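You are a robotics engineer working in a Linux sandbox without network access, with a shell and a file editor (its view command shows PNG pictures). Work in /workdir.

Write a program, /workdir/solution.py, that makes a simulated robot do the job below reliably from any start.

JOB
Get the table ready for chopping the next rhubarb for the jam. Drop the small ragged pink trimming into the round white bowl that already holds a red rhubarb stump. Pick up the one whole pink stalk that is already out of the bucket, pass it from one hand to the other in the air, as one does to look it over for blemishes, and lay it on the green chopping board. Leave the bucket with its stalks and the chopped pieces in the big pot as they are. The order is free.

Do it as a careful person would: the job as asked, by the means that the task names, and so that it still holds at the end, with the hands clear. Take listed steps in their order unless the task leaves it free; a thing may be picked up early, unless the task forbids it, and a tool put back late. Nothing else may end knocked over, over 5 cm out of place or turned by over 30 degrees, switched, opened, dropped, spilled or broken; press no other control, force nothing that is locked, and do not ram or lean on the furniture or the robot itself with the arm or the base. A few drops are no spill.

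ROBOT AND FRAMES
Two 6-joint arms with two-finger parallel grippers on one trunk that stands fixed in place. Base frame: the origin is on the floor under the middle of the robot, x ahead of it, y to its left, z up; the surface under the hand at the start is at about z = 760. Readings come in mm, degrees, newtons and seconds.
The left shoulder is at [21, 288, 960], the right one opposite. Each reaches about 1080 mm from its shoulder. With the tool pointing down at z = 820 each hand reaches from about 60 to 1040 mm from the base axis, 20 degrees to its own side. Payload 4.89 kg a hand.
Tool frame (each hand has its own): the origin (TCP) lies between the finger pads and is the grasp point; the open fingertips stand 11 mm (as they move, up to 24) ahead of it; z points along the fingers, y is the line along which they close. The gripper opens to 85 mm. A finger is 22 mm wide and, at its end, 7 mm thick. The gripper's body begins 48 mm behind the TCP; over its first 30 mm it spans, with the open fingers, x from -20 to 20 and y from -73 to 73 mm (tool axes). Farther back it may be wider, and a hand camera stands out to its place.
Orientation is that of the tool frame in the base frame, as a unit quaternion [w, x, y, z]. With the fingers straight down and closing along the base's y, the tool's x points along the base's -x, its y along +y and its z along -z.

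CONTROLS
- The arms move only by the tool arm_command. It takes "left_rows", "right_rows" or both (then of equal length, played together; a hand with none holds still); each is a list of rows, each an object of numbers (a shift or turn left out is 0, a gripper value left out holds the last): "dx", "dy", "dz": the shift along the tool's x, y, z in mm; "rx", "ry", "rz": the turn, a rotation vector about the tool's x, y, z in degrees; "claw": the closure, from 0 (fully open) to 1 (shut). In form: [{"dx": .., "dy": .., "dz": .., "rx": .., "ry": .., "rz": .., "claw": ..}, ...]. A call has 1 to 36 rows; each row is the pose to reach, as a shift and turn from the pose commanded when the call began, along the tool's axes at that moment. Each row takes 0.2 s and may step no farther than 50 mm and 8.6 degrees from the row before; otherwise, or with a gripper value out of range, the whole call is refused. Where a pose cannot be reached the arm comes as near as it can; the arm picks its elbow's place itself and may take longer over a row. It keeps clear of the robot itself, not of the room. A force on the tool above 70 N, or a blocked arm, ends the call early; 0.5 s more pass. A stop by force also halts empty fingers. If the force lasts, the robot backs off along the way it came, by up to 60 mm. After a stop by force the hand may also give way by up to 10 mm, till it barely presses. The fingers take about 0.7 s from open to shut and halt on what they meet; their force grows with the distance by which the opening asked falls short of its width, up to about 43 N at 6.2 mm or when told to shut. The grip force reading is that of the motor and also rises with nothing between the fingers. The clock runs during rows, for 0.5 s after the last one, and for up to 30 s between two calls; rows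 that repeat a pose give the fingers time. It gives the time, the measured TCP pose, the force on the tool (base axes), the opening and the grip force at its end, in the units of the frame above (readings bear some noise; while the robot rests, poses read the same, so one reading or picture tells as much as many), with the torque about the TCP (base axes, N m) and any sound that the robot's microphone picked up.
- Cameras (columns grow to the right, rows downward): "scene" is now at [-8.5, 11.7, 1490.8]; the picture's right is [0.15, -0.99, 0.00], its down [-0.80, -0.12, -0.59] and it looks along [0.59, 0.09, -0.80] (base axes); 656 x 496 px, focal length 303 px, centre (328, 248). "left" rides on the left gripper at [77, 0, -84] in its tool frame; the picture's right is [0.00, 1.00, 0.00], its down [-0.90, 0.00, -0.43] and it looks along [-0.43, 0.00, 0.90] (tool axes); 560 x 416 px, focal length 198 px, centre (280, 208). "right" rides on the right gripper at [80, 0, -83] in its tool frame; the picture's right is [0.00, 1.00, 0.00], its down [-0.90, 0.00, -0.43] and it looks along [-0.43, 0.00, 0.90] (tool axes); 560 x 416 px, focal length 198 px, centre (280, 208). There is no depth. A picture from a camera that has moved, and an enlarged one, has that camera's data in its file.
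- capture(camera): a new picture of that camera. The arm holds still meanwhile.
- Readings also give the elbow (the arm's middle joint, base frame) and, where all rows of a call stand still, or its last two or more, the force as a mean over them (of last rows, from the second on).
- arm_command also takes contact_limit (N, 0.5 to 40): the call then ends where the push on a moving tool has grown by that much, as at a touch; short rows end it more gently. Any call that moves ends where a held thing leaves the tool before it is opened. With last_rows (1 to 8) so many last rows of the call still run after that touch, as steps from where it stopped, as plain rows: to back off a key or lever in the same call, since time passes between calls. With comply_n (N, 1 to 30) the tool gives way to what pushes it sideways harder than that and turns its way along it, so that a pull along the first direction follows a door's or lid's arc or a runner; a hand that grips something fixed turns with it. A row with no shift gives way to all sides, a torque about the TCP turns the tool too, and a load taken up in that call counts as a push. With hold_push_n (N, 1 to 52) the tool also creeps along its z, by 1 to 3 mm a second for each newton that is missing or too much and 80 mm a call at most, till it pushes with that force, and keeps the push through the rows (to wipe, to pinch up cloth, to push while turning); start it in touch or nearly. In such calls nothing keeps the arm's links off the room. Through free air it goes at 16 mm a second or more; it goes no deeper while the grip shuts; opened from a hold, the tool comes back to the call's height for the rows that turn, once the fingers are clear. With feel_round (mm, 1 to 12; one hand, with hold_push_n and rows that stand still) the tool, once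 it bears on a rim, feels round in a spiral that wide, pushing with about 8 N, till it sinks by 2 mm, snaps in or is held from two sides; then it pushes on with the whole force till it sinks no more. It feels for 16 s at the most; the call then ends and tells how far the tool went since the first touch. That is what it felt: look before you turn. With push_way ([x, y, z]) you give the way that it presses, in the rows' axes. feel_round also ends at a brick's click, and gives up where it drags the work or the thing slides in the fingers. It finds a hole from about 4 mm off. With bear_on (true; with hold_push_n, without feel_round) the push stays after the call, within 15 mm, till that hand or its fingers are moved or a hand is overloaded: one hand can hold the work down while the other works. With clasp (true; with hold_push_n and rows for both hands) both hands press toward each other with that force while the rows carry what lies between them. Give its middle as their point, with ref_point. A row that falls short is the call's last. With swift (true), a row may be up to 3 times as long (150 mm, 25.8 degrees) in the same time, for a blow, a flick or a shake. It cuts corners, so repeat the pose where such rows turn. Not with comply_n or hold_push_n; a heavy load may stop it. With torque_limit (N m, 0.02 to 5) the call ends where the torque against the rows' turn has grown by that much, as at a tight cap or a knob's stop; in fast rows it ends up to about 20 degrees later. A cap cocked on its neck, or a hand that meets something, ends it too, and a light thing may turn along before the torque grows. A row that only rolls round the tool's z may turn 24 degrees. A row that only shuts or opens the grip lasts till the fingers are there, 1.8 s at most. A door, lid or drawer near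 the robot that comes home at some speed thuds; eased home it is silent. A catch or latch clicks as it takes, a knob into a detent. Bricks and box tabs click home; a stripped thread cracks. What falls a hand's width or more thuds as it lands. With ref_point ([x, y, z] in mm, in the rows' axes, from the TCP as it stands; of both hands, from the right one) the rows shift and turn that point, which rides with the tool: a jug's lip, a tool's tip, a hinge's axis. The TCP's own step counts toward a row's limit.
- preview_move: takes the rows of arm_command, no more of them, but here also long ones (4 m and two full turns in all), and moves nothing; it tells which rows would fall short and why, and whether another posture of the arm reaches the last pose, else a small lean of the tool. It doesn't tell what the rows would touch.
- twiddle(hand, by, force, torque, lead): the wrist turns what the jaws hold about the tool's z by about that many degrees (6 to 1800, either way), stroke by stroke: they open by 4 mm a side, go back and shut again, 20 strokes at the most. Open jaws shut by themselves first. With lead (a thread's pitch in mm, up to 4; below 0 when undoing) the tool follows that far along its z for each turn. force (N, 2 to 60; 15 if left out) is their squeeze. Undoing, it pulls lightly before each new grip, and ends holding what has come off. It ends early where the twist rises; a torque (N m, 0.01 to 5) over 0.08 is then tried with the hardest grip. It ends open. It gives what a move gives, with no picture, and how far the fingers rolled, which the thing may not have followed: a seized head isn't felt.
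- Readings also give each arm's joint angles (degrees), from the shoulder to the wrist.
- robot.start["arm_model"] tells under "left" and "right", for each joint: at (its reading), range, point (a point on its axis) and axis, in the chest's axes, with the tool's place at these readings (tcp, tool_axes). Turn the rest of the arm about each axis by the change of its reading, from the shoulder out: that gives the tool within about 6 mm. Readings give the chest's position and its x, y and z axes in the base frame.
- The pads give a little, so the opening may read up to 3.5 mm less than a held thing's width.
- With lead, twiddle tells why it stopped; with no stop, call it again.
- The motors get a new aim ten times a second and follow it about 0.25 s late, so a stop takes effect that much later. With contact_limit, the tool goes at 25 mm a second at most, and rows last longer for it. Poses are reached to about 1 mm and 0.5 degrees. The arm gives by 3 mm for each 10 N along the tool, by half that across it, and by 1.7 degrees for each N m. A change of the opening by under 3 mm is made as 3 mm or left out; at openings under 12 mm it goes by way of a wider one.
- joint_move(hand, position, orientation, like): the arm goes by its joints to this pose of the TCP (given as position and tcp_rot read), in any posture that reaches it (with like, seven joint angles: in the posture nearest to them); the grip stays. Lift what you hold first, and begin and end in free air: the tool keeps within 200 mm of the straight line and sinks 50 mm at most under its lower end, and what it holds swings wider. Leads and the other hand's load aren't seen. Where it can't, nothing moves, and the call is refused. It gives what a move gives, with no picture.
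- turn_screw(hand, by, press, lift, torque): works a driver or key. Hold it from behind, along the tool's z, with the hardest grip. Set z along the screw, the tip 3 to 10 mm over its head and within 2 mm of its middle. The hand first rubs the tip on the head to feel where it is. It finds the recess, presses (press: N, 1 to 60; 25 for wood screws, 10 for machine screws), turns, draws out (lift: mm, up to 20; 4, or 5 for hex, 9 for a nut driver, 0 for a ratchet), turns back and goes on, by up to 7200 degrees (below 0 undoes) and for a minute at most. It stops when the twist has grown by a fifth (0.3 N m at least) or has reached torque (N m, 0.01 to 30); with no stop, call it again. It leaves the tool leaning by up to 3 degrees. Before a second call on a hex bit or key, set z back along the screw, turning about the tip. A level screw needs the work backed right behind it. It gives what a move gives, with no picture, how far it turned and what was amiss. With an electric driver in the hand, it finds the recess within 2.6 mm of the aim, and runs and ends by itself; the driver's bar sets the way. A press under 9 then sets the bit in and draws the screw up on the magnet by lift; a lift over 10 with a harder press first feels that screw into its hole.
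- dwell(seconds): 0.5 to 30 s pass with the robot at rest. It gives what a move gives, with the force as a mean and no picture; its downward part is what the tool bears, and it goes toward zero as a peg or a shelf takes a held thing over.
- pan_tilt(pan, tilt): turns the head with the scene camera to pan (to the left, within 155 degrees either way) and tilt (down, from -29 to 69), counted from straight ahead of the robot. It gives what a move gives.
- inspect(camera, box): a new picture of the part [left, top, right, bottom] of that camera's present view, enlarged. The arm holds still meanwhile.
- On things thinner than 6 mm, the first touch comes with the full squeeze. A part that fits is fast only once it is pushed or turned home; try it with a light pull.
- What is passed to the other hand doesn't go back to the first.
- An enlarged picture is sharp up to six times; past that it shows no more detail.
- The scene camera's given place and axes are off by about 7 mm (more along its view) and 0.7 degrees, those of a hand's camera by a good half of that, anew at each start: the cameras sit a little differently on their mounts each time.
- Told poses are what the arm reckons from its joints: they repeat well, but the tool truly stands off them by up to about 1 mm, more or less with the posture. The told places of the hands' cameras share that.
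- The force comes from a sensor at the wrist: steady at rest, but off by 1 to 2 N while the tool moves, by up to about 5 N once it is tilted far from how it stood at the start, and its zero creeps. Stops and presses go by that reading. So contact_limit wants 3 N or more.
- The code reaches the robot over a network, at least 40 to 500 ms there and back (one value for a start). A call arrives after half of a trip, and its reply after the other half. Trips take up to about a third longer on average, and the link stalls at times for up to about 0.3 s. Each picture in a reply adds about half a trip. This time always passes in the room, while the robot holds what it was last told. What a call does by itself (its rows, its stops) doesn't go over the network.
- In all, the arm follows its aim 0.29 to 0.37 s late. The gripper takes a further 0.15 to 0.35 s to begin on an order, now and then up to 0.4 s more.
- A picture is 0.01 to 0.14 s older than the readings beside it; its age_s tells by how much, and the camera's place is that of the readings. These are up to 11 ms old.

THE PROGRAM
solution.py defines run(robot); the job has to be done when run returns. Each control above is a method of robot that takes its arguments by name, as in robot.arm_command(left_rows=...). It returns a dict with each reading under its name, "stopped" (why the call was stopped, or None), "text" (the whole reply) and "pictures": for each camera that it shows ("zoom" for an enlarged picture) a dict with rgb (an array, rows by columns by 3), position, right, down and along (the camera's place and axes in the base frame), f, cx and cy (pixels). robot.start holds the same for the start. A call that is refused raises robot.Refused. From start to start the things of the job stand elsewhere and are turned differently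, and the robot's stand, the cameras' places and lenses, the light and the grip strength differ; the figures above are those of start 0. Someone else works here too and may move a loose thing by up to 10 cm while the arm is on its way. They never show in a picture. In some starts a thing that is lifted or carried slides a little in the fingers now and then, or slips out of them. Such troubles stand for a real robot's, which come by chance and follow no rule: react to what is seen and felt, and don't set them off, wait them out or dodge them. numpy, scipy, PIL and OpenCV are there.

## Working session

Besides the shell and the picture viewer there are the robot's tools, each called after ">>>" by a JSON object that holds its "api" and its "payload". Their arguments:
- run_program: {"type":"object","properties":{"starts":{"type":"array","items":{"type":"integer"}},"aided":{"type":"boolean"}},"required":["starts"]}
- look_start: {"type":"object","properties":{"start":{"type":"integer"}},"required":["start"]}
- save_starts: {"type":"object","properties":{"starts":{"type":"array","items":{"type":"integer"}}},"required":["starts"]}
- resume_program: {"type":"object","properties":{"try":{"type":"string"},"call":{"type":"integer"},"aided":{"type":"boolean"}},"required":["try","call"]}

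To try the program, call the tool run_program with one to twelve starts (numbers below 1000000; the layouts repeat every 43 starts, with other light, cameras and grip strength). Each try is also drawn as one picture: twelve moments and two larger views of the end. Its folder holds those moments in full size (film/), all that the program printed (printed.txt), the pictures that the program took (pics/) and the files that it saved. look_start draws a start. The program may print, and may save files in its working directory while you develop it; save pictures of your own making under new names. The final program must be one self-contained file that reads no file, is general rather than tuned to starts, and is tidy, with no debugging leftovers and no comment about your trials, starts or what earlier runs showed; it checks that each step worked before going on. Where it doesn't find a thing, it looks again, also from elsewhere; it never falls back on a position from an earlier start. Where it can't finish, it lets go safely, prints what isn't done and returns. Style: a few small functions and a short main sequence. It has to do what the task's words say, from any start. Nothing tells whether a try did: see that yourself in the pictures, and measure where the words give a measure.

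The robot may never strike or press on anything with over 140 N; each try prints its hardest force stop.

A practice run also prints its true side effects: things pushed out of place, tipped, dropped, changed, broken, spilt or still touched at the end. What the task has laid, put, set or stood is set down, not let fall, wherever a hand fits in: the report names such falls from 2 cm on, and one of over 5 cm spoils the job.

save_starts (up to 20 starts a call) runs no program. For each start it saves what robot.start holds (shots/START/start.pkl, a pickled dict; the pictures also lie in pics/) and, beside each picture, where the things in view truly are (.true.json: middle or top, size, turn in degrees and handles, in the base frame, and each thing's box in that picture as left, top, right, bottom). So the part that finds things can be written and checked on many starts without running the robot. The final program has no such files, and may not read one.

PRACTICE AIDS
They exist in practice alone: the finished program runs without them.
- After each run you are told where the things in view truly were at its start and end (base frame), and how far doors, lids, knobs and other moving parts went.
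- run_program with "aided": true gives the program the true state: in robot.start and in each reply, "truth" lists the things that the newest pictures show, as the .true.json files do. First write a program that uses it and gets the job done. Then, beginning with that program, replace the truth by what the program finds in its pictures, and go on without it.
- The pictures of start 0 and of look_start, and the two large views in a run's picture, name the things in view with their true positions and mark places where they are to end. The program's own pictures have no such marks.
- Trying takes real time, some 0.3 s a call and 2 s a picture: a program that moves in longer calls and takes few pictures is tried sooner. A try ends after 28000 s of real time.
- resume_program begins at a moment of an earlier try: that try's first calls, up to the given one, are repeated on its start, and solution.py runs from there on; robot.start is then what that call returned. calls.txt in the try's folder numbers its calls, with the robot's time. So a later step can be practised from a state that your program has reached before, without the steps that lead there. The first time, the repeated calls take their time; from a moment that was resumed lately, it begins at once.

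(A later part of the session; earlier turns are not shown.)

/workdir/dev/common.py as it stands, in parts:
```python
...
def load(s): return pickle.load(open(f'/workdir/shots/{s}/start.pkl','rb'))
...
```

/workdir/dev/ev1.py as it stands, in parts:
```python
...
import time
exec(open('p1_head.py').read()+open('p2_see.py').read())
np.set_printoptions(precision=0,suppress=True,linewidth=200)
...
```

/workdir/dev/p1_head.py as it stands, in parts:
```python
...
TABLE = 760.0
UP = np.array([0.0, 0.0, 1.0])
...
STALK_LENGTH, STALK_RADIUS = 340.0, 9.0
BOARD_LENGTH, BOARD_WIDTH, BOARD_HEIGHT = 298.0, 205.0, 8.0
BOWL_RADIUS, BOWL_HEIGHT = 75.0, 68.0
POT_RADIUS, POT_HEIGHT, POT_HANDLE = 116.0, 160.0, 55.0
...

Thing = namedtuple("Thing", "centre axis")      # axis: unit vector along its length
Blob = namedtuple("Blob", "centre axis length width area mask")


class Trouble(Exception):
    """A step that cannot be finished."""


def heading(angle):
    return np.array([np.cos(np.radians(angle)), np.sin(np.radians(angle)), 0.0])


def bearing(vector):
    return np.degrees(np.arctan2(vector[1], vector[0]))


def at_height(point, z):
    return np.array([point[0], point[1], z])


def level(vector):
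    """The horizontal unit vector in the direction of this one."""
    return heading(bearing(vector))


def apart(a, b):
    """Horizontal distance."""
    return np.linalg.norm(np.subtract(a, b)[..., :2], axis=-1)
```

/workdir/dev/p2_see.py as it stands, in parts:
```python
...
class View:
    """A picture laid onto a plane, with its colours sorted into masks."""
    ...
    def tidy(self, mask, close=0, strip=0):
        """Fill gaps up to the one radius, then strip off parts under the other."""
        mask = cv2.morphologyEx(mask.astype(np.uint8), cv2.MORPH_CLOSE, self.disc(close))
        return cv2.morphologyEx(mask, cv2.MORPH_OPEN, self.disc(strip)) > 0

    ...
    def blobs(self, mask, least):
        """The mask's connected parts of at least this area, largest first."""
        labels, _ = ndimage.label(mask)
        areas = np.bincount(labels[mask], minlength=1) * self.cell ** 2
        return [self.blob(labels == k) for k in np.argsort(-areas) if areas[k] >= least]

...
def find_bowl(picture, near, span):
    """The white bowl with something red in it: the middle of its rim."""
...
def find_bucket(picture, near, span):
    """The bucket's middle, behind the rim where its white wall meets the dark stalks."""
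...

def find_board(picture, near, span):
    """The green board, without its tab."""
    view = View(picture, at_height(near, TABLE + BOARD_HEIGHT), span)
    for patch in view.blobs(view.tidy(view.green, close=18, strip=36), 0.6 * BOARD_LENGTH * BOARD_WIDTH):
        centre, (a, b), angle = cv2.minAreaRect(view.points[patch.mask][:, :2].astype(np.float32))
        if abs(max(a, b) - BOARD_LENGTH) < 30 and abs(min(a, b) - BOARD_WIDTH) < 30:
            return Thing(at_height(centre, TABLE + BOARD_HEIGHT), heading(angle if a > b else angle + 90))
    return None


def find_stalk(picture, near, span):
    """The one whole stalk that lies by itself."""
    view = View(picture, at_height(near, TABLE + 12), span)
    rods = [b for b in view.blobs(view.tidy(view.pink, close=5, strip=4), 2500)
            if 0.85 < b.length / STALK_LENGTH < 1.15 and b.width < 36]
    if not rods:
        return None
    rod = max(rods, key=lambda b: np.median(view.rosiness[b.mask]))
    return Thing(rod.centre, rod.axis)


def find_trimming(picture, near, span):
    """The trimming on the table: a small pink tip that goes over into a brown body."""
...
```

View /workdir/v/a.png

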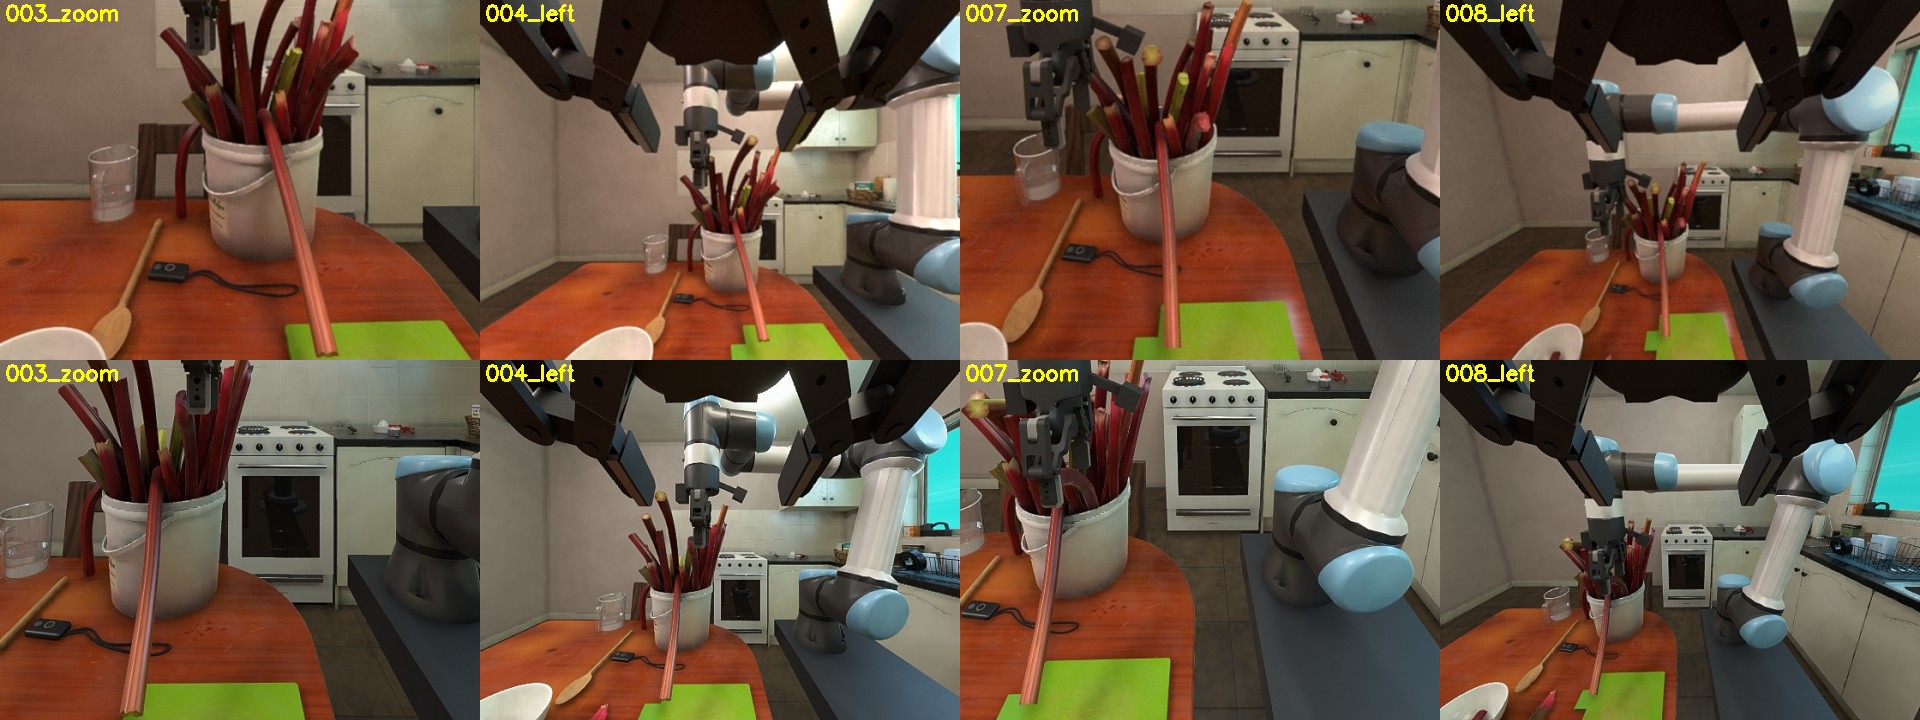

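```bash
cd /workdir/dev; python3 - <<'E'
s=open('p1_head.py').read()
s=s.replace('''class Trouble(Exception):
    """A step that cannot be finished."""
''','''class Trouble(Exception):
    """A step did not work out."""
''')
open('p1_head.py','w').write(s)
s=open('p2_see.py').read()
a=s.index('def find_board'); b=s.index('def find_stalk')
s=s[:a]+'''def find_board(picture, near, span):
    """The green board without its tab; things may hide parts of it."""
    view = View(picture, at_height(near, TABLE + BOARD_HEIGHT), span)
    patches = view.blobs(view.tidy(view.green, close=18, strip=28), 3000)
    parts = [view.points[p.mask] for p in patches if apart(p.centre, patches[0].centre) < 0.8 * BOARD_LENGTH]
    if not parts:
        return None
    centre, (a, b), angle = cv2.minAreaRect(np.vstack(parts)[:, :2].astype(np.float32))
    if abs(max(a, b) - BOARD_LENGTH) > 25 or abs(min(a, b) - BOARD_WIDTH) > 25:
        return None
    return Thing(at_height(centre, TABLE + BOARD_HEIGHT), heading(angle if a > b else angle + 90))


'''+s[b:]
s+='''def find_held_stalk(picture, grip, outward):
    """The free end of a held stalk and its direction, in the upright plane through the fingers."""
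    view = View(picture, grip + 170 * outward - 25 * UP, (300, 240), axes=(outward, UP))
    rods = [b for b in view.blobs(view.tidy(view.pink, close=5, strip=5), 1500) if b.length > 80 and b.width < 60]
    if not rods:
        return None
    axis = rods[0].axis * np.sign(rods[0].axis @ outward)
    return Thing(rods[0].centre + (rods[0].length - STALK_LENGTH) / 2 * axis, axis)


def trimming_in_bowl(picture, bowl):
    """Whether the bowl shows the trimming's bright pink or its brown besides the dark stump."""
    view = View(picture, at_height(bowl, TABLE + BOWL_HEIGHT), (2 * BOWL_RADIUS,) * 2, cell=1.0)
    inside = apart(view.points, bowl) < BOWL_RADIUS - 4
    pink = view.tidy(view.pink & (view.light > 0.9) & inside, strip=2)
    brown = view.tidy(view.brown & (view.redness > 0.22) & (view.rosiness < 0.15) & inside, strip=3)
    note('inbowl', pink.sum(), brown.sum())
    return pink.sum() + brown.sum() > 200


'''
open('p2_see.py','w').write(s)
E
cat > p3_move.py <<'E'
# ---------------------------------------------------------------- moving

def attitude(yaw, lean=0.0, toward=None):
    """Fingers down, the camera behind as the hand faces yaw, the wrist leaning ahead or toward a bearing."""
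    return np.r_[yaw, lean * heading(yaw if toward is None else toward)[:2]]


def rotation(pose):
    """The tool's orientation for an attitude."""
    yaw, lean_x, lean_y = pose
    return Rotation.from_rotvec([-lean_y, lean_x, 0], degrees=True) * Rotation.from_euler("ZY", [yaw, 180], degrees=True)


def tip_depth(gap, lean=0.0):
    """How far the fingertips stand below the TCP."""
    ahead = np.sqrt(57.5 ** 2 - (gap / 2 - 5.5) ** 2) - 33
    return ahead * np.cos(np.radians(lean)) + 11 * abs(np.sin(np.radians(lean)))


class Hand:
    def __init__(self, robot, side):
        self.robot, self.side = robot, side
        self.sign = 1 if side == "left" else -1
        self.base = np.add(robot.start["chest position"], robot.start["arm_model"][side]["point"][0])
        self.attitude = np.zeros(3)
        self.holding = None
        self.read(robot.start)

    def read(self, reply):
        self.position = np.array(reply[self.side + "_position"], float)
        self.rotation = Rotation.from_quat(np.roll(reply[self.side + "_tcp_rot"], -1))
        self.gap = reply[self.side + "_finger_gap"]
        wrist = -self.rotation.apply(UP)
        lean = np.degrees(np.arccos(min(wrist[2], 1.0))) * level(wrist)[:2]
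        yaw = (rotation(np.r_[0, lean]).inv() * self.rotation).as_rotvec(degrees=True)[2]
        self.attitude = np.r_[self.attitude[0] - (self.attitude[0] + yaw + 180) % 360 + 180, lean]

    def command(self, rows, **options):
        """Send rows and tell whether they were stopped; a load that is lost is trouble."""
        reply = self.robot.arm_command(**{self.side + "_rows": rows}, **options)
        self.read(reply)
        if self.holding and self.gap < EMPTY_GAP:
            lost, self.holding = self.holding, None
            raise Trouble(f"the {lost} slipped out of the {self.side} hand")
        return bool(reply["stopped"])

    def rows(self, position, pose, shares):
        inverse, rows = self.rotation.inv(), []
        for share in shares:
            shift = inverse.apply(share * (position - self.position))
            turn = inverse * rotation(self.attitude + share * (pose - self.attitude))
            values = np.r_[shift, turn.as_rotvec(degrees=True)].tolist()
            rows.append(dict(zip(("dx", "dy", "dz", "rx", "ry", "rz"), values)))
        return rows

    def move(self, position, pose=None, gap=None):
        """A straight move through free air that starts and ends softly."""
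        pose = self.attitude if pose is None else pose
        turn = abs(pose[0] - self.attitude[0]) + np.linalg.norm(pose[1:] - self.attitude[1:])
        count = 2 + int(max(np.linalg.norm(position - self.position) / (18 if self.holding else 30), turn / 5))
        if count > 35:
            self.move((self.position + position) / 2, (self.attitude + pose) / 2, gap)
            return self.move(position, pose)
        t = np.minimum(np.arange(1, count + 2) / count, 1)
        rows = self.rows(position, pose, t * t * (3 - 2 * t))
        if gap is not None:
            rows[0]["claw"] = 1 - gap / FULL_GAP
        if self.command(rows) or np.linalg.norm(position - self.position) > 25:
            raise Trouble(f"the {self.side} hand could not finish a move")

    def feel(self, position, force=4.0):
        """Creep toward a position; tells whether something was touched first."""
        count = min(36, 1 + int(np.linalg.norm(position - self.position) / 4))
        return self.command(self.rows(position, self.attitude, np.arange(1, count + 1) / count), contact_limit=force)

    def grip(self, name, widest):
        self.command([{"claw": 1.0}])
        if not EMPTY_GAP < self.gap < widest:
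            self.release(self.gap + 45)
            raise Trouble(f"the {self.side} hand did not get hold of the {name}")
        self.holding = name

    def release(self, gap):
        self.holding = None
        self.command([{"claw": max(0.0, 1 - gap / FULL_GAP)}])

    def look(self):
        return self.robot.capture(camera=self.side)["pictures"][self.side]

    def wrist(self, position, turn):
        """The arm's bearing, the wrist's two housings, and how far the arm is stretched."""
        fingers = turn.apply(UP)
        outer = position - WRIST_BACK * fingers
        offset = np.degrees(np.arcsin(min(1.0, WRIST_ASIDE / apart(outer, self.base))))
        azimuth = bearing(outer - self.base) + self.sign * offset
        link = np.cross(fingers, heading(azimuth + 90))
        inner = outer - WRIST_LINK * link / np.linalg.norm(link)
        stretch = np.hypot((inner - self.base) @ heading(azimuth), inner[2] - self.base[2])
        return azimuth, outer, inner, stretch


def hand_shape(gap):
    """Balls (x, y, z, radius in the tool frame) that cover the fingers, body and camera."""
    finger = [(gap / 2 + 2, 12, 9), (gap / 2 + 10, -10, 13), (gap / 2 + 20, -30, 13), (44 + gap / 6, -55, 14),
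              (44 + gap / 6, -78, 14)]
    body = [(0, 0, z, 42) for z in (-105, -150, -195, -240)] + [(85, 0, -95, 24), (55, 0, -115, 15)]
    return np.array([(0, s * y, z, r) for y, z, r in finger for s in (-1, 1)] + body, float)


def strain(hand, position, pose, gap, rise, posts, bucket):
    """How awkward a pose is: near things, near the bucket's stalks, or near the arm's limits.

    posts are upright cylinders (middle of the top, radius); the hand must also be able to rise from the pose.
    """
    turn, shape = rotation(pose), hand_shape(gap)
    balls = position + turn.apply(shape[:, :3])
    cost = 0.0
    for top, radius in posts:
        room = np.hypot(np.maximum(apart(balls, top) - radius, 0), np.maximum(balls[:, 2] - top[2], 0)) - shape[:, 3]
        cost += 0.1 * max(0.0, 18 - room.min()) ** 2
    azimuth, outer, inner, stretch = hand.wrist(position + rise * UP, turn)
    cost += sum(0.002 * max(0.0, STALKS_REACH - apart(p, bucket)) ** 2 for p in (outer, inner, balls[-2]))
    cost += 0.1 * max(0.0, stretch - EASY_STRETCH) ** 2
    return cost + 0.5 * max(0.0, abs(pose[0] - azimuth) - EASY_ROLL) ** 2


E
python3 - <<'E'
s=open('/workdir/dev/p1_head.py').read()
s=s.replace('''
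Thing = named''','''STALKS_REACH = 420.0            # from the bucket's middle, the wrists keep this far off if they can

# The robot.
FULL_GAP, EMPTY_GAP = 85.0, 1.5
WRIST_BACK, WRIST_ASIDE, WRIST_LINK = 242.0, 134.0, 100.0
EASY_STRETCH, EASY_ROLL = 785.0, 150.0
HIGH = TABLE + 560              # over the bucket's stalks
TRAVEL = TABLE + 230            # over the pot

TRIES = 6

Thing = named''')
open('/workdir/dev/p1_head.py','w').write(s)
E
cat > p4_job.py <<'E'
# ---------------------------------------------------------------- the job

class Kitchen:
    """Both hands, the head camera, and what has been seen to stand in the way."""

    def __init__(self, robot):
        self.robot = robot
        self.left, self.right = Hand(robot, "left"), Hand(robot, "right")
        self.head_error = np.zeros(3)
        self.bucket = self.pot = None

    def head_picture(self, box=None):
        if box is None:
            picture = self.robot.capture(camera="scene")["pictures"]["scene"]
        else:
            picture = self.robot.inspect(camera="scene", box=box)["pictures"]["zoom"]
        return dict(picture, position=picture["position"] + self.head_error)

    def glance(self, finder):
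        """Look over the whole table with the head."""
        return finder(self.head_picture(), [600, 0], (950, 1600))

    def search(self, finder, name):
        """Look with the head, then closer with the head, then from above with an empty left hand."""
        found = self.glance(finder)
        for box in ([180, 110, 476, 334], [40, 150, 336, 374], [320, 110, 616, 334]):
            if found is None:
                found = finder(self.head_picture(box), [600, 0], (950, 1600))
        if found is None and not self.left.holding and not self.right.holding:
            for y in (420, 240, 60):
                if found is None:
                    self.left.move(np.array([500, y, TABLE + 300]), attitude(-90, -10), gap=0)
                    found = finder(self.left.look(), [550, y - 100], (900, 900))
            self.park(self.left)
        if found is None:
            raise Trouble(f"the {name} is not to be seen")
        return found

    def correct_head(self, from_head, from_hand):
        """A hand camera close by is truer than the head's; returns by how much."""
        shift = at_height(from_hand - from_head, 0)
        if np.linalg.norm(self.head_error + shift) > 32:
            return np.zeros(3)
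        self.head_error = self.head_error + shift
        return shift

    def posts(self, bowl=None):
        posts = [] if bowl is None else [(bowl, BOWL_RADIUS)]
        return posts + ([] if self.pot is None else [(self.pot, POT_RADIUS + POT_HANDLE)])

    def park(self, hand):
        """Go up and out of the head's view, keeping away from the bucket."""
        inward = level(hand.base - hand.position) if hand is self.left else np.zeros(3)
        if hand.position[2] < TABLE + 130:
            hand.move(at_height(hand.position, TABLE + 140))
        if hand.position[2] < TRAVEL:
            hand.move(at_height(hand.position + 80 * inward, TRAVEL + 10))
        if hand is self.left:
            hand.move(np.array([400, 480, TABLE + 440]), attitude(-45), gap=FULL_GAP)
        elif hand.position[1] > -200 or hand.position[2] < HIGH - 20:
            hand.move(np.array([min(hand.position[0], 600), min(hand.position[1], 100), HIGH]), gap=FULL_GAP)
            hand.move(np.array([250, -250, HIGH]), attitude(30))

    def clear_the_view(self):
        """Draw the right hand away from among the bucket's stalks and park both hands."""
        self.park(self.left)
        self.robot.pan_tilt(pan=0, tilt=55)
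        start = self.right.position
        seen = [self.glance(find_bucket), find_bucket(self.right.look(), start - [0, 200, 0], (700, 600))]
        seen = sorted((b for b in seen if b is not None), key=lambda b: apart(b, start))
        away = level(start - seen[0]) if seen else heading(90)
        self.right.feel(start + 50 * level(away * [2, 1, 0]), force=5)
        self.right.move(self.right.position + 130 * level(away * [0.5, 1, 0]) + 70 * UP)
        self.park(self.right)
        self.bucket = self.search(find_bucket, "bucket")


def plan_trimming_grip(kitchen, trimming, bowl):
    """The TCP's place on the table and the attitude that take the trimming across its width."""
    options = []
    for half_turns, skew, lean in product(range(-2, 3), (0, -12, 12, -24, 24), range(-30, 45, 5)):
        pose = attitude(bearing(trimming.axis) + 180 * half_turns + skew, lean)
        position = at_height(trimming.centre + 14 * heading(pose[0]) * np.sin(np.radians(lean)),
                             TABLE + tip_depth(TRIMMING_GAP, lean))
        cost = strain(kitchen.left, position, pose, TRIMMING_GAP, 100, kitchen.posts(bowl), kitchen.bucket)
        cost += 0.02 * skew ** 2 + 0.006 * (lean - 5) ** 2 + 0.01 * abs(pose[0] - kitchen.left.attitude[0])
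        options.append((cost, position, pose))
    return min(options, key=lambda o: o[0])[1:]


def pick_trimming(kitchen):
    hand = kitchen.left
    bowl, kitchen.pot = kitchen.search(find_bowl, "bowl"), kitchen.glance(find_pot)
    trimming = kitchen.search(find_trimming, "trimming")
    position, pose = plan_trimming_grip(kitchen, trimming, bowl)
    hand.move(at_height(position + 150 * level(hand.base - position), TRAVEL), pose, gap=TRIMMING_GAP)
    for height in (85, 35):
        hand.move(position + height * UP, pose)
        seen = find_trimming(hand.look(), trimming.centre, (240, 240))
        if seen is None or apart(seen.centre, trimming.centre) > 35 or abs(seen.axis @ trimming.axis) < 0.9:
            raise Trouble("the trimming is no longer where it was seen")
        if height > 50:
            bowl = bowl + kitchen.correct_head(trimming.centre, seen.centre)
        trimming = seen
        position, pose = plan_trimming_grip(kitchen, trimming, bowl)
        if abs(pose[0] - hand.attitude[0]) > 60:
            hand.move(at_height(hand.position, TABLE + 130))
            hand.move(at_height(position, TABLE + 130), pose)
    hand.move(position + 20 * UP, pose)
    hand.feel(position - 5 * UP)
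    if hand.position[2] > position[2] + 14:
        raise Trouble("something is in the way of the fingers at the trimming")
    hand.move(hand.position + (tip_depth(0) - tip_depth(TRIMMING_GAP) - 0.5) * UP)
    hand.grip("trimming", 50)
    hand.move(at_height(hand.position, TABLE + 135))
    return bowl


def plan_drop(kitchen, bowl):
    """An attitude in which the left hand reaches into the bowl."""
    hand, options = kitchen.left, []
    for turn, lean, side in product(range(-135, 136, 45), range(0, 45, 5), (0, -25, -50)):
        pose = attitude(hand.attitude[0] + turn, lean, bearing(hand.base - bowl) + side)
        cost = strain(hand, bowl, pose, 45, 70, kitchen.posts(), kitchen.bucket)
        options.append((cost + 0.03 * abs(turn) + 0.006 * lean ** 2, pose))
    return min(options, key=lambda o: o[0])[1]


def drop_trimming(kitchen, bowl):
    hand = kitchen.left
    for _ in range(TRIES):
        pose = plan_drop(kitchen, bowl)
        reach = rotation(pose).apply(14 * UP)
        hand.move(at_height(bowl - reach, TABLE + 135), pose)
        seen = find_bowl(hand.look(), bowl, (450, 450))
        if seen is None:
            hand.move(at_height(hand.position + 80 * level(hand.base - bowl), TRAVEL))
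            hand.move(np.array([420, 200, TRAVEL]))
            seen = kitchen.search(find_bowl, "bowl")
            hand.move(at_height(seen + 120 * level(hand.base - seen), TRAVEL))
        elif apart(seen, bowl) < 25:
            hand.move(at_height(seen - reach, TABLE + 105))
            hand.feel(at_height(seen - reach, TABLE + BOWL_HEIGHT - 2))
            if hand.position[2] < TABLE + BOWL_HEIGHT + 20:
                hand.release(max(45, hand.gap + 15))
                hand.move(at_height(hand.position, TABLE + 135))
                return seen
            hand.move(at_height(hand.position, TABLE + 135))
        bowl = seen
    raise Trouble("the hand does not get into the bowl")


def trimming_step(kitchen):
    hand = kitchen.left
    if kitchen.glance(find_trimming) is None and trimming_in_bowl(kitchen.head_picture(), kitchen.search(find_bowl, "bowl")):
        return
    bowl = drop_trimming(kitchen, pick_trimming(kitchen))
    seen_inside = trimming_in_bowl(hand.look(), bowl)
    kitchen.park(hand)
    if kitchen.glance(find_trimming) is not None or not (seen_inside or trimming_in_bowl(kitchen.head_picture(), bowl)):
        raise Trouble("the trimming is not in the bowl")


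def plan_stalk_grip(kitchen, hand, stalk):
    """Take the stalk a little off its middle, toward the hand's own side, with the camera outward."""
    outward = stalk.axis * (hand.sign if stalk.axis[1] > 0 else -hand.sign)
    options = []
    for lean in range(GRIP_LEAN[hand.side], -35, -5):
        pose = attitude(bearing(-outward), lean)
        position = at_height(stalk.centre + (GRIP_OFFSET[hand.side] - 14 * np.sin(np.radians(lean))) * outward,
                             TABLE + tip_depth(STALK_GAP, lean))
        options.append((strain(hand, position, pose, STALK_GAP, 130, kitchen.posts(), kitchen.bucket) - lean,
                        position, pose))
    return min(options, key=lambda o: o[0])[1:]


def pick_stalk(kitchen, hand):
    stalk = kitchen.search(find_stalk, "stalk")
    position, pose = plan_stalk_grip(kitchen, hand, stalk)
    if hand is kitchen.right:
        hand.move(np.array([330, 100, HIGH]), pose)
    for look in range(TRIES):
        if look == 0:
            hand.move(at_height(position + 40 * level(hand.base - position), TRAVEL), pose)
        upright = attitude(pose[0])
        hand.move(at_height(position, TABLE + 160), upright if hand is kitchen.left else pose)
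        seen = find_stalk(hand.look(), stalk.centre, (640, 640))
        if seen is None:
            raise Trouble("the stalk is no longer where it was seen")
        if look == 0:
            kitchen.correct_head(stalk.centre, seen.centre)
        settled = apart(seen.centre, stalk.centre) < 12 and abs(seen.axis @ stalk.axis) > 0.995
        stalk = seen
        position, pose = plan_stalk_grip(kitchen, hand, stalk)
        if settled:
            break
    hand.move(position + 35 * UP, pose, gap=STALK_GAP)
    hand.feel(position - 5 * UP)
    if hand.position[2] > position[2] + 13:
        raise Trouble("something is in the way of the fingers at the stalk")
    hand.move(hand.position + 5.5 * UP)
    hand.grip("stalk", 32)
    hand.move(at_height(hand.position, CARRY))


def turned(pose, yaw):
    """The attitude turned about the upright to this yaw."""
    return attitude(yaw, np.linalg.norm(pose[1:]), bearing(pose[1:]) + yaw - pose[0])


def hand_over(kitchen):
    """The left hand looks the stalk over and takes it; returns its middle in the left tool's frame."""
    left, right = kitchen.left, kitchen.right
    board = kitchen.board
    right.move(np.array([board.centre[0] + 10, np.clip(right.position[1], board.centre[1] + 260, 220), CARRY]),
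               turned(right.attitude, 90))
    outward = level(-right.rotation.apply([1, 0, 0]))
    left.move(right.position + [120, 165, 125], attitude(-90), gap=STALK_GAP)
    stalk = find_held_stalk(left.look(), right.position, outward)
    if stalk is None:
        raise Trouble("the stalk in the right hand is not to be seen")
    offset = max(GRIP_OFFSET["left"], (right.position - stalk.centre) @ stalk.axis + 95)
    if offset > 95:
        raise Trouble("the right hand holds the stalk too far along")
    pitch = np.degrees(np.arcsin(stalk.axis[2]))
    pose = attitude(bearing(-outward), np.clip(GRIP_LEAN["left"] + pitch, -35, -10))
    fingers = rotation(pose).apply(UP)
    position = stalk.centre + offset * stalk.axis - 12 * fingers
    left.move(position - 90 * fingers, pose)
    left.move(position - 35 * fingers)
    if left.feel(position):
        raise Trouble("the left hand bumped the stalk")
    left.grip("stalk", 32)
    right.release(STALK_GAP)
    kitchen.passed = True
    right.move(right.position - 70 * right.rotation.apply(UP))
    kitchen.park(right)
    left.move(left.position, attitude(pose[0], pose[1:] @ heading(pose[0])[:2] - pitch))
    return offset


def plan_laying(kitchen, board):
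    """Direction from the board's middle to the hand: along the diagonal that keeps farthest from the bucket."""
    slant = np.degrees(np.arctan2(BOARD_WIDTH - 20, BOARD_LENGTH - 12))
    options = [heading(bearing(board.axis) + a) for a in (slant, -slant, 180 + slant, 180 - slant)]
    return max(options, key=lambda d: apart(board.centre + 60 * d, kitchen.bucket)
               + 2 * min(apart(board.centre + s * d * STALK_LENGTH / 2, kitchen.bucket) for s in (-1, 1)))


def lay_stalk(kitchen, offset):
    hand = kitchen.left
    board, lean = kitchen.search(find_board, "board"), np.linalg.norm(hand.attitude[1:])
    for _ in range(TRIES):
        outward = plan_laying(kitchen, board)
        position = board.centre + (offset + 12 * np.sin(np.radians(lean))) * outward + tip_depth(20, lean) * UP
        yaw = (bearing(-outward) + 225) % 360 - 225
        hand.move(at_height(position, CARRY - 25), turned(hand.attitude, yaw))
        seen = kitchen.glance(find_board)
        if seen is None or apart(seen.centre, board.centre) < 15 and abs(seen.axis @ board.axis) > 0.99:
            break
        board = seen
    hand.move(position + 30 * UP)
    hand.feel(position - 8 * UP, force=6)
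    if hand.position[2] > position[2] + 18:
        hand.move(at_height(hand.position, CARRY))
        raise Trouble("something is in the way over the board")
    hand.release(50)
    hand.move(hand.position + 60 * UP)


def stalk_on_board(kitchen):
    stalk, board = kitchen.search(find_stalk, "stalk"), kitchen.search(find_board, "board")
    ends = stalk.centre - board.centre + np.outer([-1, 1], stalk.axis) * STALK_LENGTH / 2
    across = np.cross(UP, board.axis)
    return abs(ends @ board.axis).max() < BOARD_LENGTH / 2 + 35 and abs(ends @ across).max() < BOARD_WIDTH / 2 + 35


def stalk_step(kitchen):
    kitchen.board = kitchen.search(find_board, "board")
    if kitchen.passed:
        pick_stalk(kitchen, kitchen.left)
        offset = GRIP_OFFSET["left"]
    else:
        pick_stalk(kitchen, kitchen.right)
        offset = hand_over(kitchen)
    lay_stalk(kitchen, offset)
    kitchen.park(kitchen.left)
    if not stalk_on_board(kitchen):
        raise Trouble("the stalk does not lie well on the board")


def let_go(kitchen):
    """Set down whatever is held and park both hands."""
    for hand in sorted((kitchen.left, kitchen.right), key=lambda h: bool(h.holding)):
        if hand.holding:
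            hand.feel(at_height(hand.position, TABLE + 15), force=6)
            hand.release(STALK_GAP)
        kitchen.park(hand)


def persist(kitchen, step):
    """Run a step until it has worked; tells whether it did."""
    for _ in range(TRIES):
        try:
            step(kitchen)
            return True
        except (Trouble, kitchen.robot.Refused) as trouble:
            print(f"trying again: {trouble}")
        try:
            let_go(kitchen)
        except (Trouble, kitchen.robot.Refused) as trouble:
            print(f"while letting go: {trouble}")
    return False


def run(robot):
    kitchen = Kitchen(robot)
    kitchen.passed = False
    if not persist(kitchen, Kitchen.clear_the_view):
        print("not done: the trimming and the stalk, as the hands found no safe way")
        return
    for step, name in ((trimming_step, "the trimming into the bowl"), (stalk_step, "the stalk onto the board")):
        print(f"{'done' if persist(kitchen, step) else 'not done'}: {name}")
E
python3 - <<'E'
s=open('/workdir/dev/p1_head.py').read()
s=s.replace('''
TRIES = 6
''','''CARRY = TABLE + 110

TRIMMING_GAP, STALK_GAP = 58.0, 60.0
GRIP_OFFSET = {"right": 45.0, "left": 55.0}     # from the stalk's middle
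GRIP_LEAN = {"right": 0, "left": -15}           # outward, to leave room for the other hand
TRIES = 6
''')
open('/workdir/dev/p1_head.py','w').write(s)
E
cat > dbg.py <<'E'


# ======== practice only
import json as _json
_LOG=[]; _run=run; _T={}
def note(*a): _LOG.append('      '+' '.join(str(x) for x in a))
def _f(v): return '['+' '.join('%.0f'%x for x in np.ravel(v))+']'
class _Spy:
    def __init__(s,r): s._r=r; s.start=r.start; s.Refused=r.Refused; s.n=0; s.path=[]
    def __getattr__(s,name):
        def call(**kw):
            r=getattr(s._r,name)(**kw); s.n+=1
            if name=='arm_command':
                h='left' if 'left_rows' in kw else 'right'
                s.path.append((s.n,h,kw[h+'_rows'],{k:r[k] for k in r if k.startswith(h)},r['stopped']))
                extra=[l for l in r['text'].split('\n') if ':' not in l or l.split(':')[0].split('_')[0].split(' ')[0] not in ('clock','left','right','chest','head')]
                _LOG.append(f"{s.n} t{r['clock']} {h} {_f(r[h+'_position'])} q{_f(r[h+'_joint angles'])} gap {r[h+'_finger_gap']} F{_f(r[h+'_ft_force'])} {'feel ' if 'contact_limit' in kw else ''}{' | '.join(extra)[:170]}")
            elif name in('capture','inspect'):
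                T=r.get('truth') or []; T=T['things'] if isinstance(T,dict) else T; o=''
                for t in T:
                    if t['name'] in('rhubarb trimming','scrap bowl','chopping board') or (t['name']=='rhubarb stalk' and t.get('size',[0])[0]==341):
                        v=(tuple(t['centre']),t['yaw'],t['tilt'])
                        if _T.get(t['name'])!=v: _T[t['name']]=v; o+=f" <{t['name'].split()[1]} {_f(v[0])} y{v[1]:.0f} t{v[2]}>"
                _LOG.append(f"{s.n} {name} {kw.get('camera')}{o}")
            return r
        return call
def _wrap(name):
    f=globals()[name]
    def g(*a,**k):
        r=f(*a,**k)
        if isinstance(r,Thing): o=_f(r.centre)+' ax %.0f pitch %.1f'%(bearing(r.axis),np.degrees(np.arcsin(r.axis[2])))
        elif isinstance(r,tuple): o=' '.join(_f(x) for x in r)
        elif isinstance(r,np.ndarray): o=_f(r)
        else: o=str(r)
        _LOG.append(f'      {name} -> {o}'); return r
    globals()[name]=g
for _n in [n for n in list(globals()) if n.startswith(('find_','plan_')) and n!='find_rim']+['stalk_on_board']: _wrap(_n)
_print=print
def print(*a): _LOG.append('#### '+' '.join(map(str,a))); _print(*a)
def run(robot):
    spy=_Spy(robot)
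    try: _run(spy)
    finally:
        open('log.txt','w').write('\n'.join(_LOG)+'\n')
        _json.dump({'start':{k:v for k,v in robot.start.items() if k.startswith(('left','right'))},'path':spy.path},open('path.json','w'))
E
cat > build.sh <<'E'
cd /workdir/dev; cat p1_head.py p2_see.py p3_move.py p4_job.py > core.py
if [ "$1" = final ]; then cp core.py ../solution.py; else cat core.py dbg.py > ../solution.py; fi
E
bash build.sh; python3 -c "
exec(open('../solution.py').read())
class R: start=__import__('pickle').load(open('../shots/0/start.pkl','rb'))
h=Hand(R,'left'); print(h.attitude,h.base)
for pose in ([7,14,3],[-170,-20,5],[120,0,30]):
    q=rotation(np.array(pose)).as_quat(); h.attitude=np.array([pose[0]+40,0,0.])
    h.read({'left_position':[0,0,0],'left_tcp_rot':np.roll(q,1),'left_finger_gap':0}); print(h.attitude)
print(rotation(attitude(7,15)).as_quat(), h.wrist(np.array([713,-127,929.5]),rotation(attitude(7,15))))
print(tip_depth(58,15),tip_depth(55),tip_depth(0),tip_depth(85))
"
```

```text
[-0.11459152 -0.         -0.        ] [ 59.9 420.1 960. ]
[ 7. 14.  3.]
[-170.  -20.    5.]
[1.20000000e+02 8.49830835e-15 3.00000000e+01]
[-0.06052626  0.98959562 -0.00796843 -0.13028273] (np.float64(-28.422169797820395), array([ 775.16734302, -119.36681008, 1163.25404996]), array([ 689.24533814,  -72.86598034, 1184.5866989 ]), np.float64(819.4963073353244))
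21.661860472310774 20.12485294097293 24.23635208501674 11.014202253363628
```

```bash
cd /workdir; ls; ls dev; cat dev/build.sh; cat dev/p1_head.py dev/p2_see.py
```

```text
dev
pics
runs
shots
solution.py
start0
v
aided0.py
build.sh
common.py
core.py
dbg.py
ev1.py
lib0.py
p1_head.py
p2_see.py
p3_move.py
p4_job.py
t.py
cd /workdir/dev; cat p1_head.py p2_see.py p3_move.py p4_job.py > core.py
if [ "$1" = final ]; then cp core.py ../solution.py; else cat core.py dbg.py > ../solution.py; fi
"""Drop the rhubarb trimming into the scrap bowl, then pass the loose stalk from
the right hand to the left in the air and lay it on the chopping board.

Lengths are in mm and angles in degrees, in the base frame unless said otherwise.
"""
from collections import namedtuple
from itertools import product

import cv2
import numpy as np
from scipy import ndimage
from scipy.spatial.transform import Rotation

TABLE = 760.0
UP = np.array([0.0, 0.0, 1.0])

# Sizes of the things.
STALK_LENGTH, STALK_RADIUS = 340.0, 9.0
BOARD_LENGTH, BOARD_WIDTH, BOARD_HEIGHT = 298.0, 205.0, 8.0
BOWL_RADIUS, BOWL_HEIGHT = 75.0, 68.0
POT_RADIUS, POT_HEIGHT, POT_HANDLE = 116.0, 160.0, 55.0
BUCKET_RADIUS, BUCKET_HEIGHT = 125.0, 220.0
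STALKS_REACH = 420.0            # from the bucket's middle, the wrists keep this far off if they can

# The robot.
FULL_GAP, EMPTY_GAP = 85.0, 1.5
WRIST_BACK, WRIST_ASIDE, WRIST_LINK = 242.0, 134.0, 100.0
EASY_STRETCH, EASY_ROLL = 785.0, 150.0
HIGH = TABLE + 560              # over the bucket's stalks
TRAVEL = TABLE + 230            # over the pot
CARRY = TABLE + 110

TRIMMING_GAP, STALK_GAP = 58.0, 60.0
GRIP_OFFSET = {"right": 45.0, "left": 55.0}     # from the stalk's middle
GRIP_LEAN = {"right": 0, "left": -15}           # outward, to leave room for the other hand
TRIES = 6

Thing = namedtuple("Thing", "centre axis")      # axis: unit vector along its length
Blob = namedtuple("Blob", "centre axis length width area mask")


class Trouble(Exception):
    """A step did not work out."""


def heading(angle):
    return np.array([np.cos(np.radians(angle)), np.sin(np.radians(angle)), 0.0])


def bearing(vector):
    return np.degrees(np.arctan2(vector[1], vector[0]))


def at_height(point, z):
    return np.array([point[0], point[1], z])


def level(vector):
    """The horizontal unit vector in the direction of this one."""
    return heading(bearing(vector))


def apart(a, b):
    """Horizontal distance."""
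    return np.linalg.norm(np.subtract(a, b)[..., :2], axis=-1)


# ---------------------------------------------------------------- seeing

class View:
    """A picture laid onto a plane, with its colours sorted into masks."""

    def __init__(self, picture, centre, span, cell=2.0, axes=((1, 0, 0), (0, 1, 0))):
        self.cell = cell
        rows, columns = (np.arange(-s / 2, s / 2, cell) for s in span)
        self.points = centre + rows[:, None, None] * axes[0] + columns[:, None] * axes[1]
        rays = self.points - picture["position"]
        depth = np.maximum(rays @ picture["along"], 1e-3)
        u = picture["cx"] - 0.5 + picture["f"] * (rays @ picture["right"]) / depth
        v = picture["cy"] - 0.5 + picture["f"] * (rays @ picture["down"]) / depth
        image = cv2.GaussianBlur(np.asarray(picture["rgb"], np.float32), (0, 0), 0.8)
        self.seen = (u > 0) & (u < image.shape[1] - 1) & (v > 0) & (v < image.shape[0] - 1)
        colours = cv2.remap(image, u.astype(np.float32), v.astype(np.float32), cv2.INTER_LINEAR)
        self.sort_colours(colours, image)

    def sort_colours(self, colours, image):
        """The table's wood is the reference for brightness and hue."""
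        r, g, b = image.reshape(-1, 3).T
        wood = image.reshape(-1, 3)[(r > 50) & (g < 0.55 * r) & (g > 1.3 * b)]
        wood = np.median(wood, axis=0) if len(wood) > 500 else np.array([130.0, 53.0, 26.0])
        r, g, b = np.moveaxis(colours / wood[0], -1, 0)
        self.light = r
        self.redness = (r - g) / (r + 0.02)
        self.rosiness = (b - g) / np.maximum(r - g, 0.05) - (wood[2] - wood[1]) / (wood[0] - wood[1])
        self.wood = (self.rosiness < 0.2) & (self.redness > 0.45) & (r > 0.4)
        self.pink = (self.rosiness > 0.27) & (self.redness > 0.42) & (r > 0.3)
        self.brown = (self.redness > 0.1) & (self.redness < 0.48) & (r > 0.22) & (r < 1.0) & (b < g)
        self.green = (g > 0.92 * r) & (g > 1.6 * b) & (g > 0.4)
        self.grey = (abs(self.redness) < 0.2) & (b > 0.62 * g) & (b < 1.2 * g) & (g > 0.2)
        self.white = self.grey & (g > 0.55)

    def disc(self, radius):
        return cv2.getStructuringElement(cv2.MORPH_ELLIPSE, (2 * int(radius / self.cell) + 1,) * 2)

    def tidy(self, mask, close=0, strip=0):
        """Fill gaps up to the one radius, then strip off parts under the other."""
        mask = cv2.morphologyEx(mask.astype(np.uint8), cv2.MORPH_CLOSE, self.disc(close))
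        return cv2.morphologyEx(mask, cv2.MORPH_OPEN, self.disc(strip)) > 0

    def blob(self, mask):
        points = self.points[mask]
        mean = points.mean(axis=0)
        axes = np.linalg.eigh(np.cov(points.T))[1]
        along, across = (points - mean) @ axes[:, 2], (points - mean) @ axes[:, 1]
        centre = mean + axes[:, 2] * (along.max() + along.min()) / 2
        return Blob(centre, axes[:, 2], np.ptp(along), 3.5 * across.std(),
                    len(points) * self.cell ** 2, mask)

    def blobs(self, mask, least):
        """The mask's connected parts of at least this area, largest first."""
        labels, _ = ndimage.label(mask)
        areas = np.bincount(labels[mask], minlength=1) * self.cell ** 2
        return [self.blob(labels == k) for k in np.argsort(-areas) if areas[k] >= least]

    def around(self, mask, radius):
        return (cv2.dilate(mask.astype(np.uint8), self.disc(radius)) > 0) & ~mask


def find_rim(view, mask, radius):
    """The centre of the circle of this radius that best bounds a patch of the mask."""
    steps = np.arange(-int((radius + 8) / view.cell), int((radius + 8) / view.cell) + 1) * view.cell
    distance = np.hypot(steps[:, None], steps)

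    def share(inner, outer):
        ring = ((distance >= inner) & (distance < outer)).astype(np.float32)
        return cv2.filter2D(mask.astype(np.float32), -1, ring / ring.sum(), borderType=cv2.BORDER_CONSTANT)

    score = share(radius - 8, radius - 1) - share(radius, radius + 7)
    score[share(0.55 * radius, radius) < 0.55] = 0
    best = np.unravel_index(score.argmax(), score.shape)
    return view.points[best] if score[best] > 0.35 else None


def find_bowl(picture, near, span):
    """The white bowl with something red in it: the middle of its rim."""
    view = View(picture, at_height(near, TABLE + BOWL_HEIGHT), span)
    white = view.white & (view.light > 0.7)
    for _ in range(3):
        centre = find_rim(view, white, BOWL_RADIUS)
        if centre is None:
            return None
        inside = apart(view.points, centre) < BOWL_RADIUS
        if (view.redness[inside] > 0.35).sum() * view.cell ** 2 > 100:
            return centre
        white = white & ~inside
    return None


def find_pot(picture, near, span):
    """The middle of the pot's rim."""
    view = View(picture, at_height(near, TABLE + POT_HEIGHT), span, cell=3.0)
    return find_rim(view, view.grey, POT_RADIUS)


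def find_bucket(picture, near, span):
    """The bucket's middle, behind the rim where its white wall meets the dark stalks."""
    view = View(picture, at_height(near, TABLE + BUCKET_HEIGHT), span, cell=3.0)
    stalks = view.tidy((view.rosiness > 0.15) & (view.redness > 0.4) & (view.light < 0.8), close=6, strip=15)
    wall = view.tidy(view.white, close=3, strip=6)
    meeting = np.prod([ndimage.gaussian_filter(m * 1.0, 25 / view.cell) for m in (stalks, wall)], axis=0)
    if meeting.max() < 0.04:
        return None
    rim = max(view.blobs(meeting > 0.6 * meeting.max(), 30), key=lambda b: meeting[b.mask].sum())
    middle = view.points[rim.mask].mean(axis=0)
    return middle + 0.85 * BUCKET_RADIUS * level(middle - picture["position"])


def find_board(picture, near, span):
    """The green board without its tab; things may hide parts of it."""
    view = View(picture, at_height(near, TABLE + BOARD_HEIGHT), span)
    patches = view.blobs(view.tidy(view.green, close=18, strip=28), 3000)
    parts = [view.points[p.mask] for p in patches if apart(p.centre, patches[0].centre) < 0.8 * BOARD_LENGTH]
    if not parts:
        return None
    centre, (a, b), angle = cv2.minAreaRect(np.vstack(parts)[:, :2].astype(np.float32))
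    if abs(max(a, b) - BOARD_LENGTH) > 25 or abs(min(a, b) - BOARD_WIDTH) > 25:
        return None
    return Thing(at_height(centre, TABLE + BOARD_HEIGHT), heading(angle if a > b else angle + 90))


def find_stalk(picture, near, span):
    """The one whole stalk that lies by itself."""
    view = View(picture, at_height(near, TABLE + 12), span)
    rods = [b for b in view.blobs(view.tidy(view.pink, close=5, strip=4), 2500)
            if 0.85 < b.length / STALK_LENGTH < 1.15 and b.width < 36]
    if not rods:
        return None
    rod = max(rods, key=lambda b: np.median(view.rosiness[b.mask]))
    return Thing(rod.centre, rod.axis)


def find_trimming(picture, near, span):
    """The trimming on the table: a small pink tip that goes over into a brown body."""
    view = View(picture, at_height(near, TABLE + 8), span, cell=1.5)
    best, best_score = None, 0.35
    for tip in view.blobs(view.tidy(view.pink & (view.rosiness > 0.33), close=2, strip=3), 200):
        border = view.around(tip.mask, 25)
        close = apart(view.points, tip.centre) < 80
        in_the_open = (view.wood | view.green)[close].mean() > 0.3 and view.pink[border].mean() < 0.15
        if tip.area > 1800 or tip.length > 70 or view.white[border].mean() > 0.4 or not in_the_open:
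            continue
        offsets, brown = view.points[close] - tip.centre, view.brown[close]
        for angle in range(0, 360, 4):
            along, across = offsets @ heading(angle), abs(offsets @ heading(angle + 90))
            body = (along > 22) & (along < 56)
            on, beside = body & (across < 15), body & (across > 22) & (across < 36)
            score = (brown[on].sum() - brown[beside].sum()) * view.cell ** 2 / (34 * 30)
            if score > best_score:
                best, best_score = Thing(tip.centre + 19 * heading(angle), heading(angle)), score
    return best


def find_held_stalk(picture, grip, outward):
    """The free end of a held stalk and its direction, in the upright plane through the fingers."""
    view = View(picture, grip + 170 * outward - 25 * UP, (300, 240), axes=(outward, UP))
    rods = [b for b in view.blobs(view.tidy(view.pink, close=5, strip=5), 1500) if b.length > 80 and b.width < 60]
    if not rods:
        return None
    axis = rods[0].axis * np.sign(rods[0].axis @ outward)
    return Thing(rods[0].centre + (rods[0].length - STALK_LENGTH) / 2 * axis, axis)


def trimming_in_bowl(picture, bowl):
    """Whether the bowl shows the trimming's bright pink or its brown besides the dark stump."""
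    view = View(picture, at_height(bowl, TABLE + BOWL_HEIGHT), (2 * BOWL_RADIUS,) * 2, cell=1.0)
    inside = apart(view.points, bowl) < BOWL_RADIUS - 4
    pink = view.tidy(view.pink & (view.light > 0.9) & inside, strip=2)
    brown = view.tidy(view.brown & (view.redness > 0.22) & (view.rosiness < 0.15) & inside, strip=3)
    note('inbowl', pink.sum(), brown.sum())
    return pink.sum() + brown.sum() > 200
```

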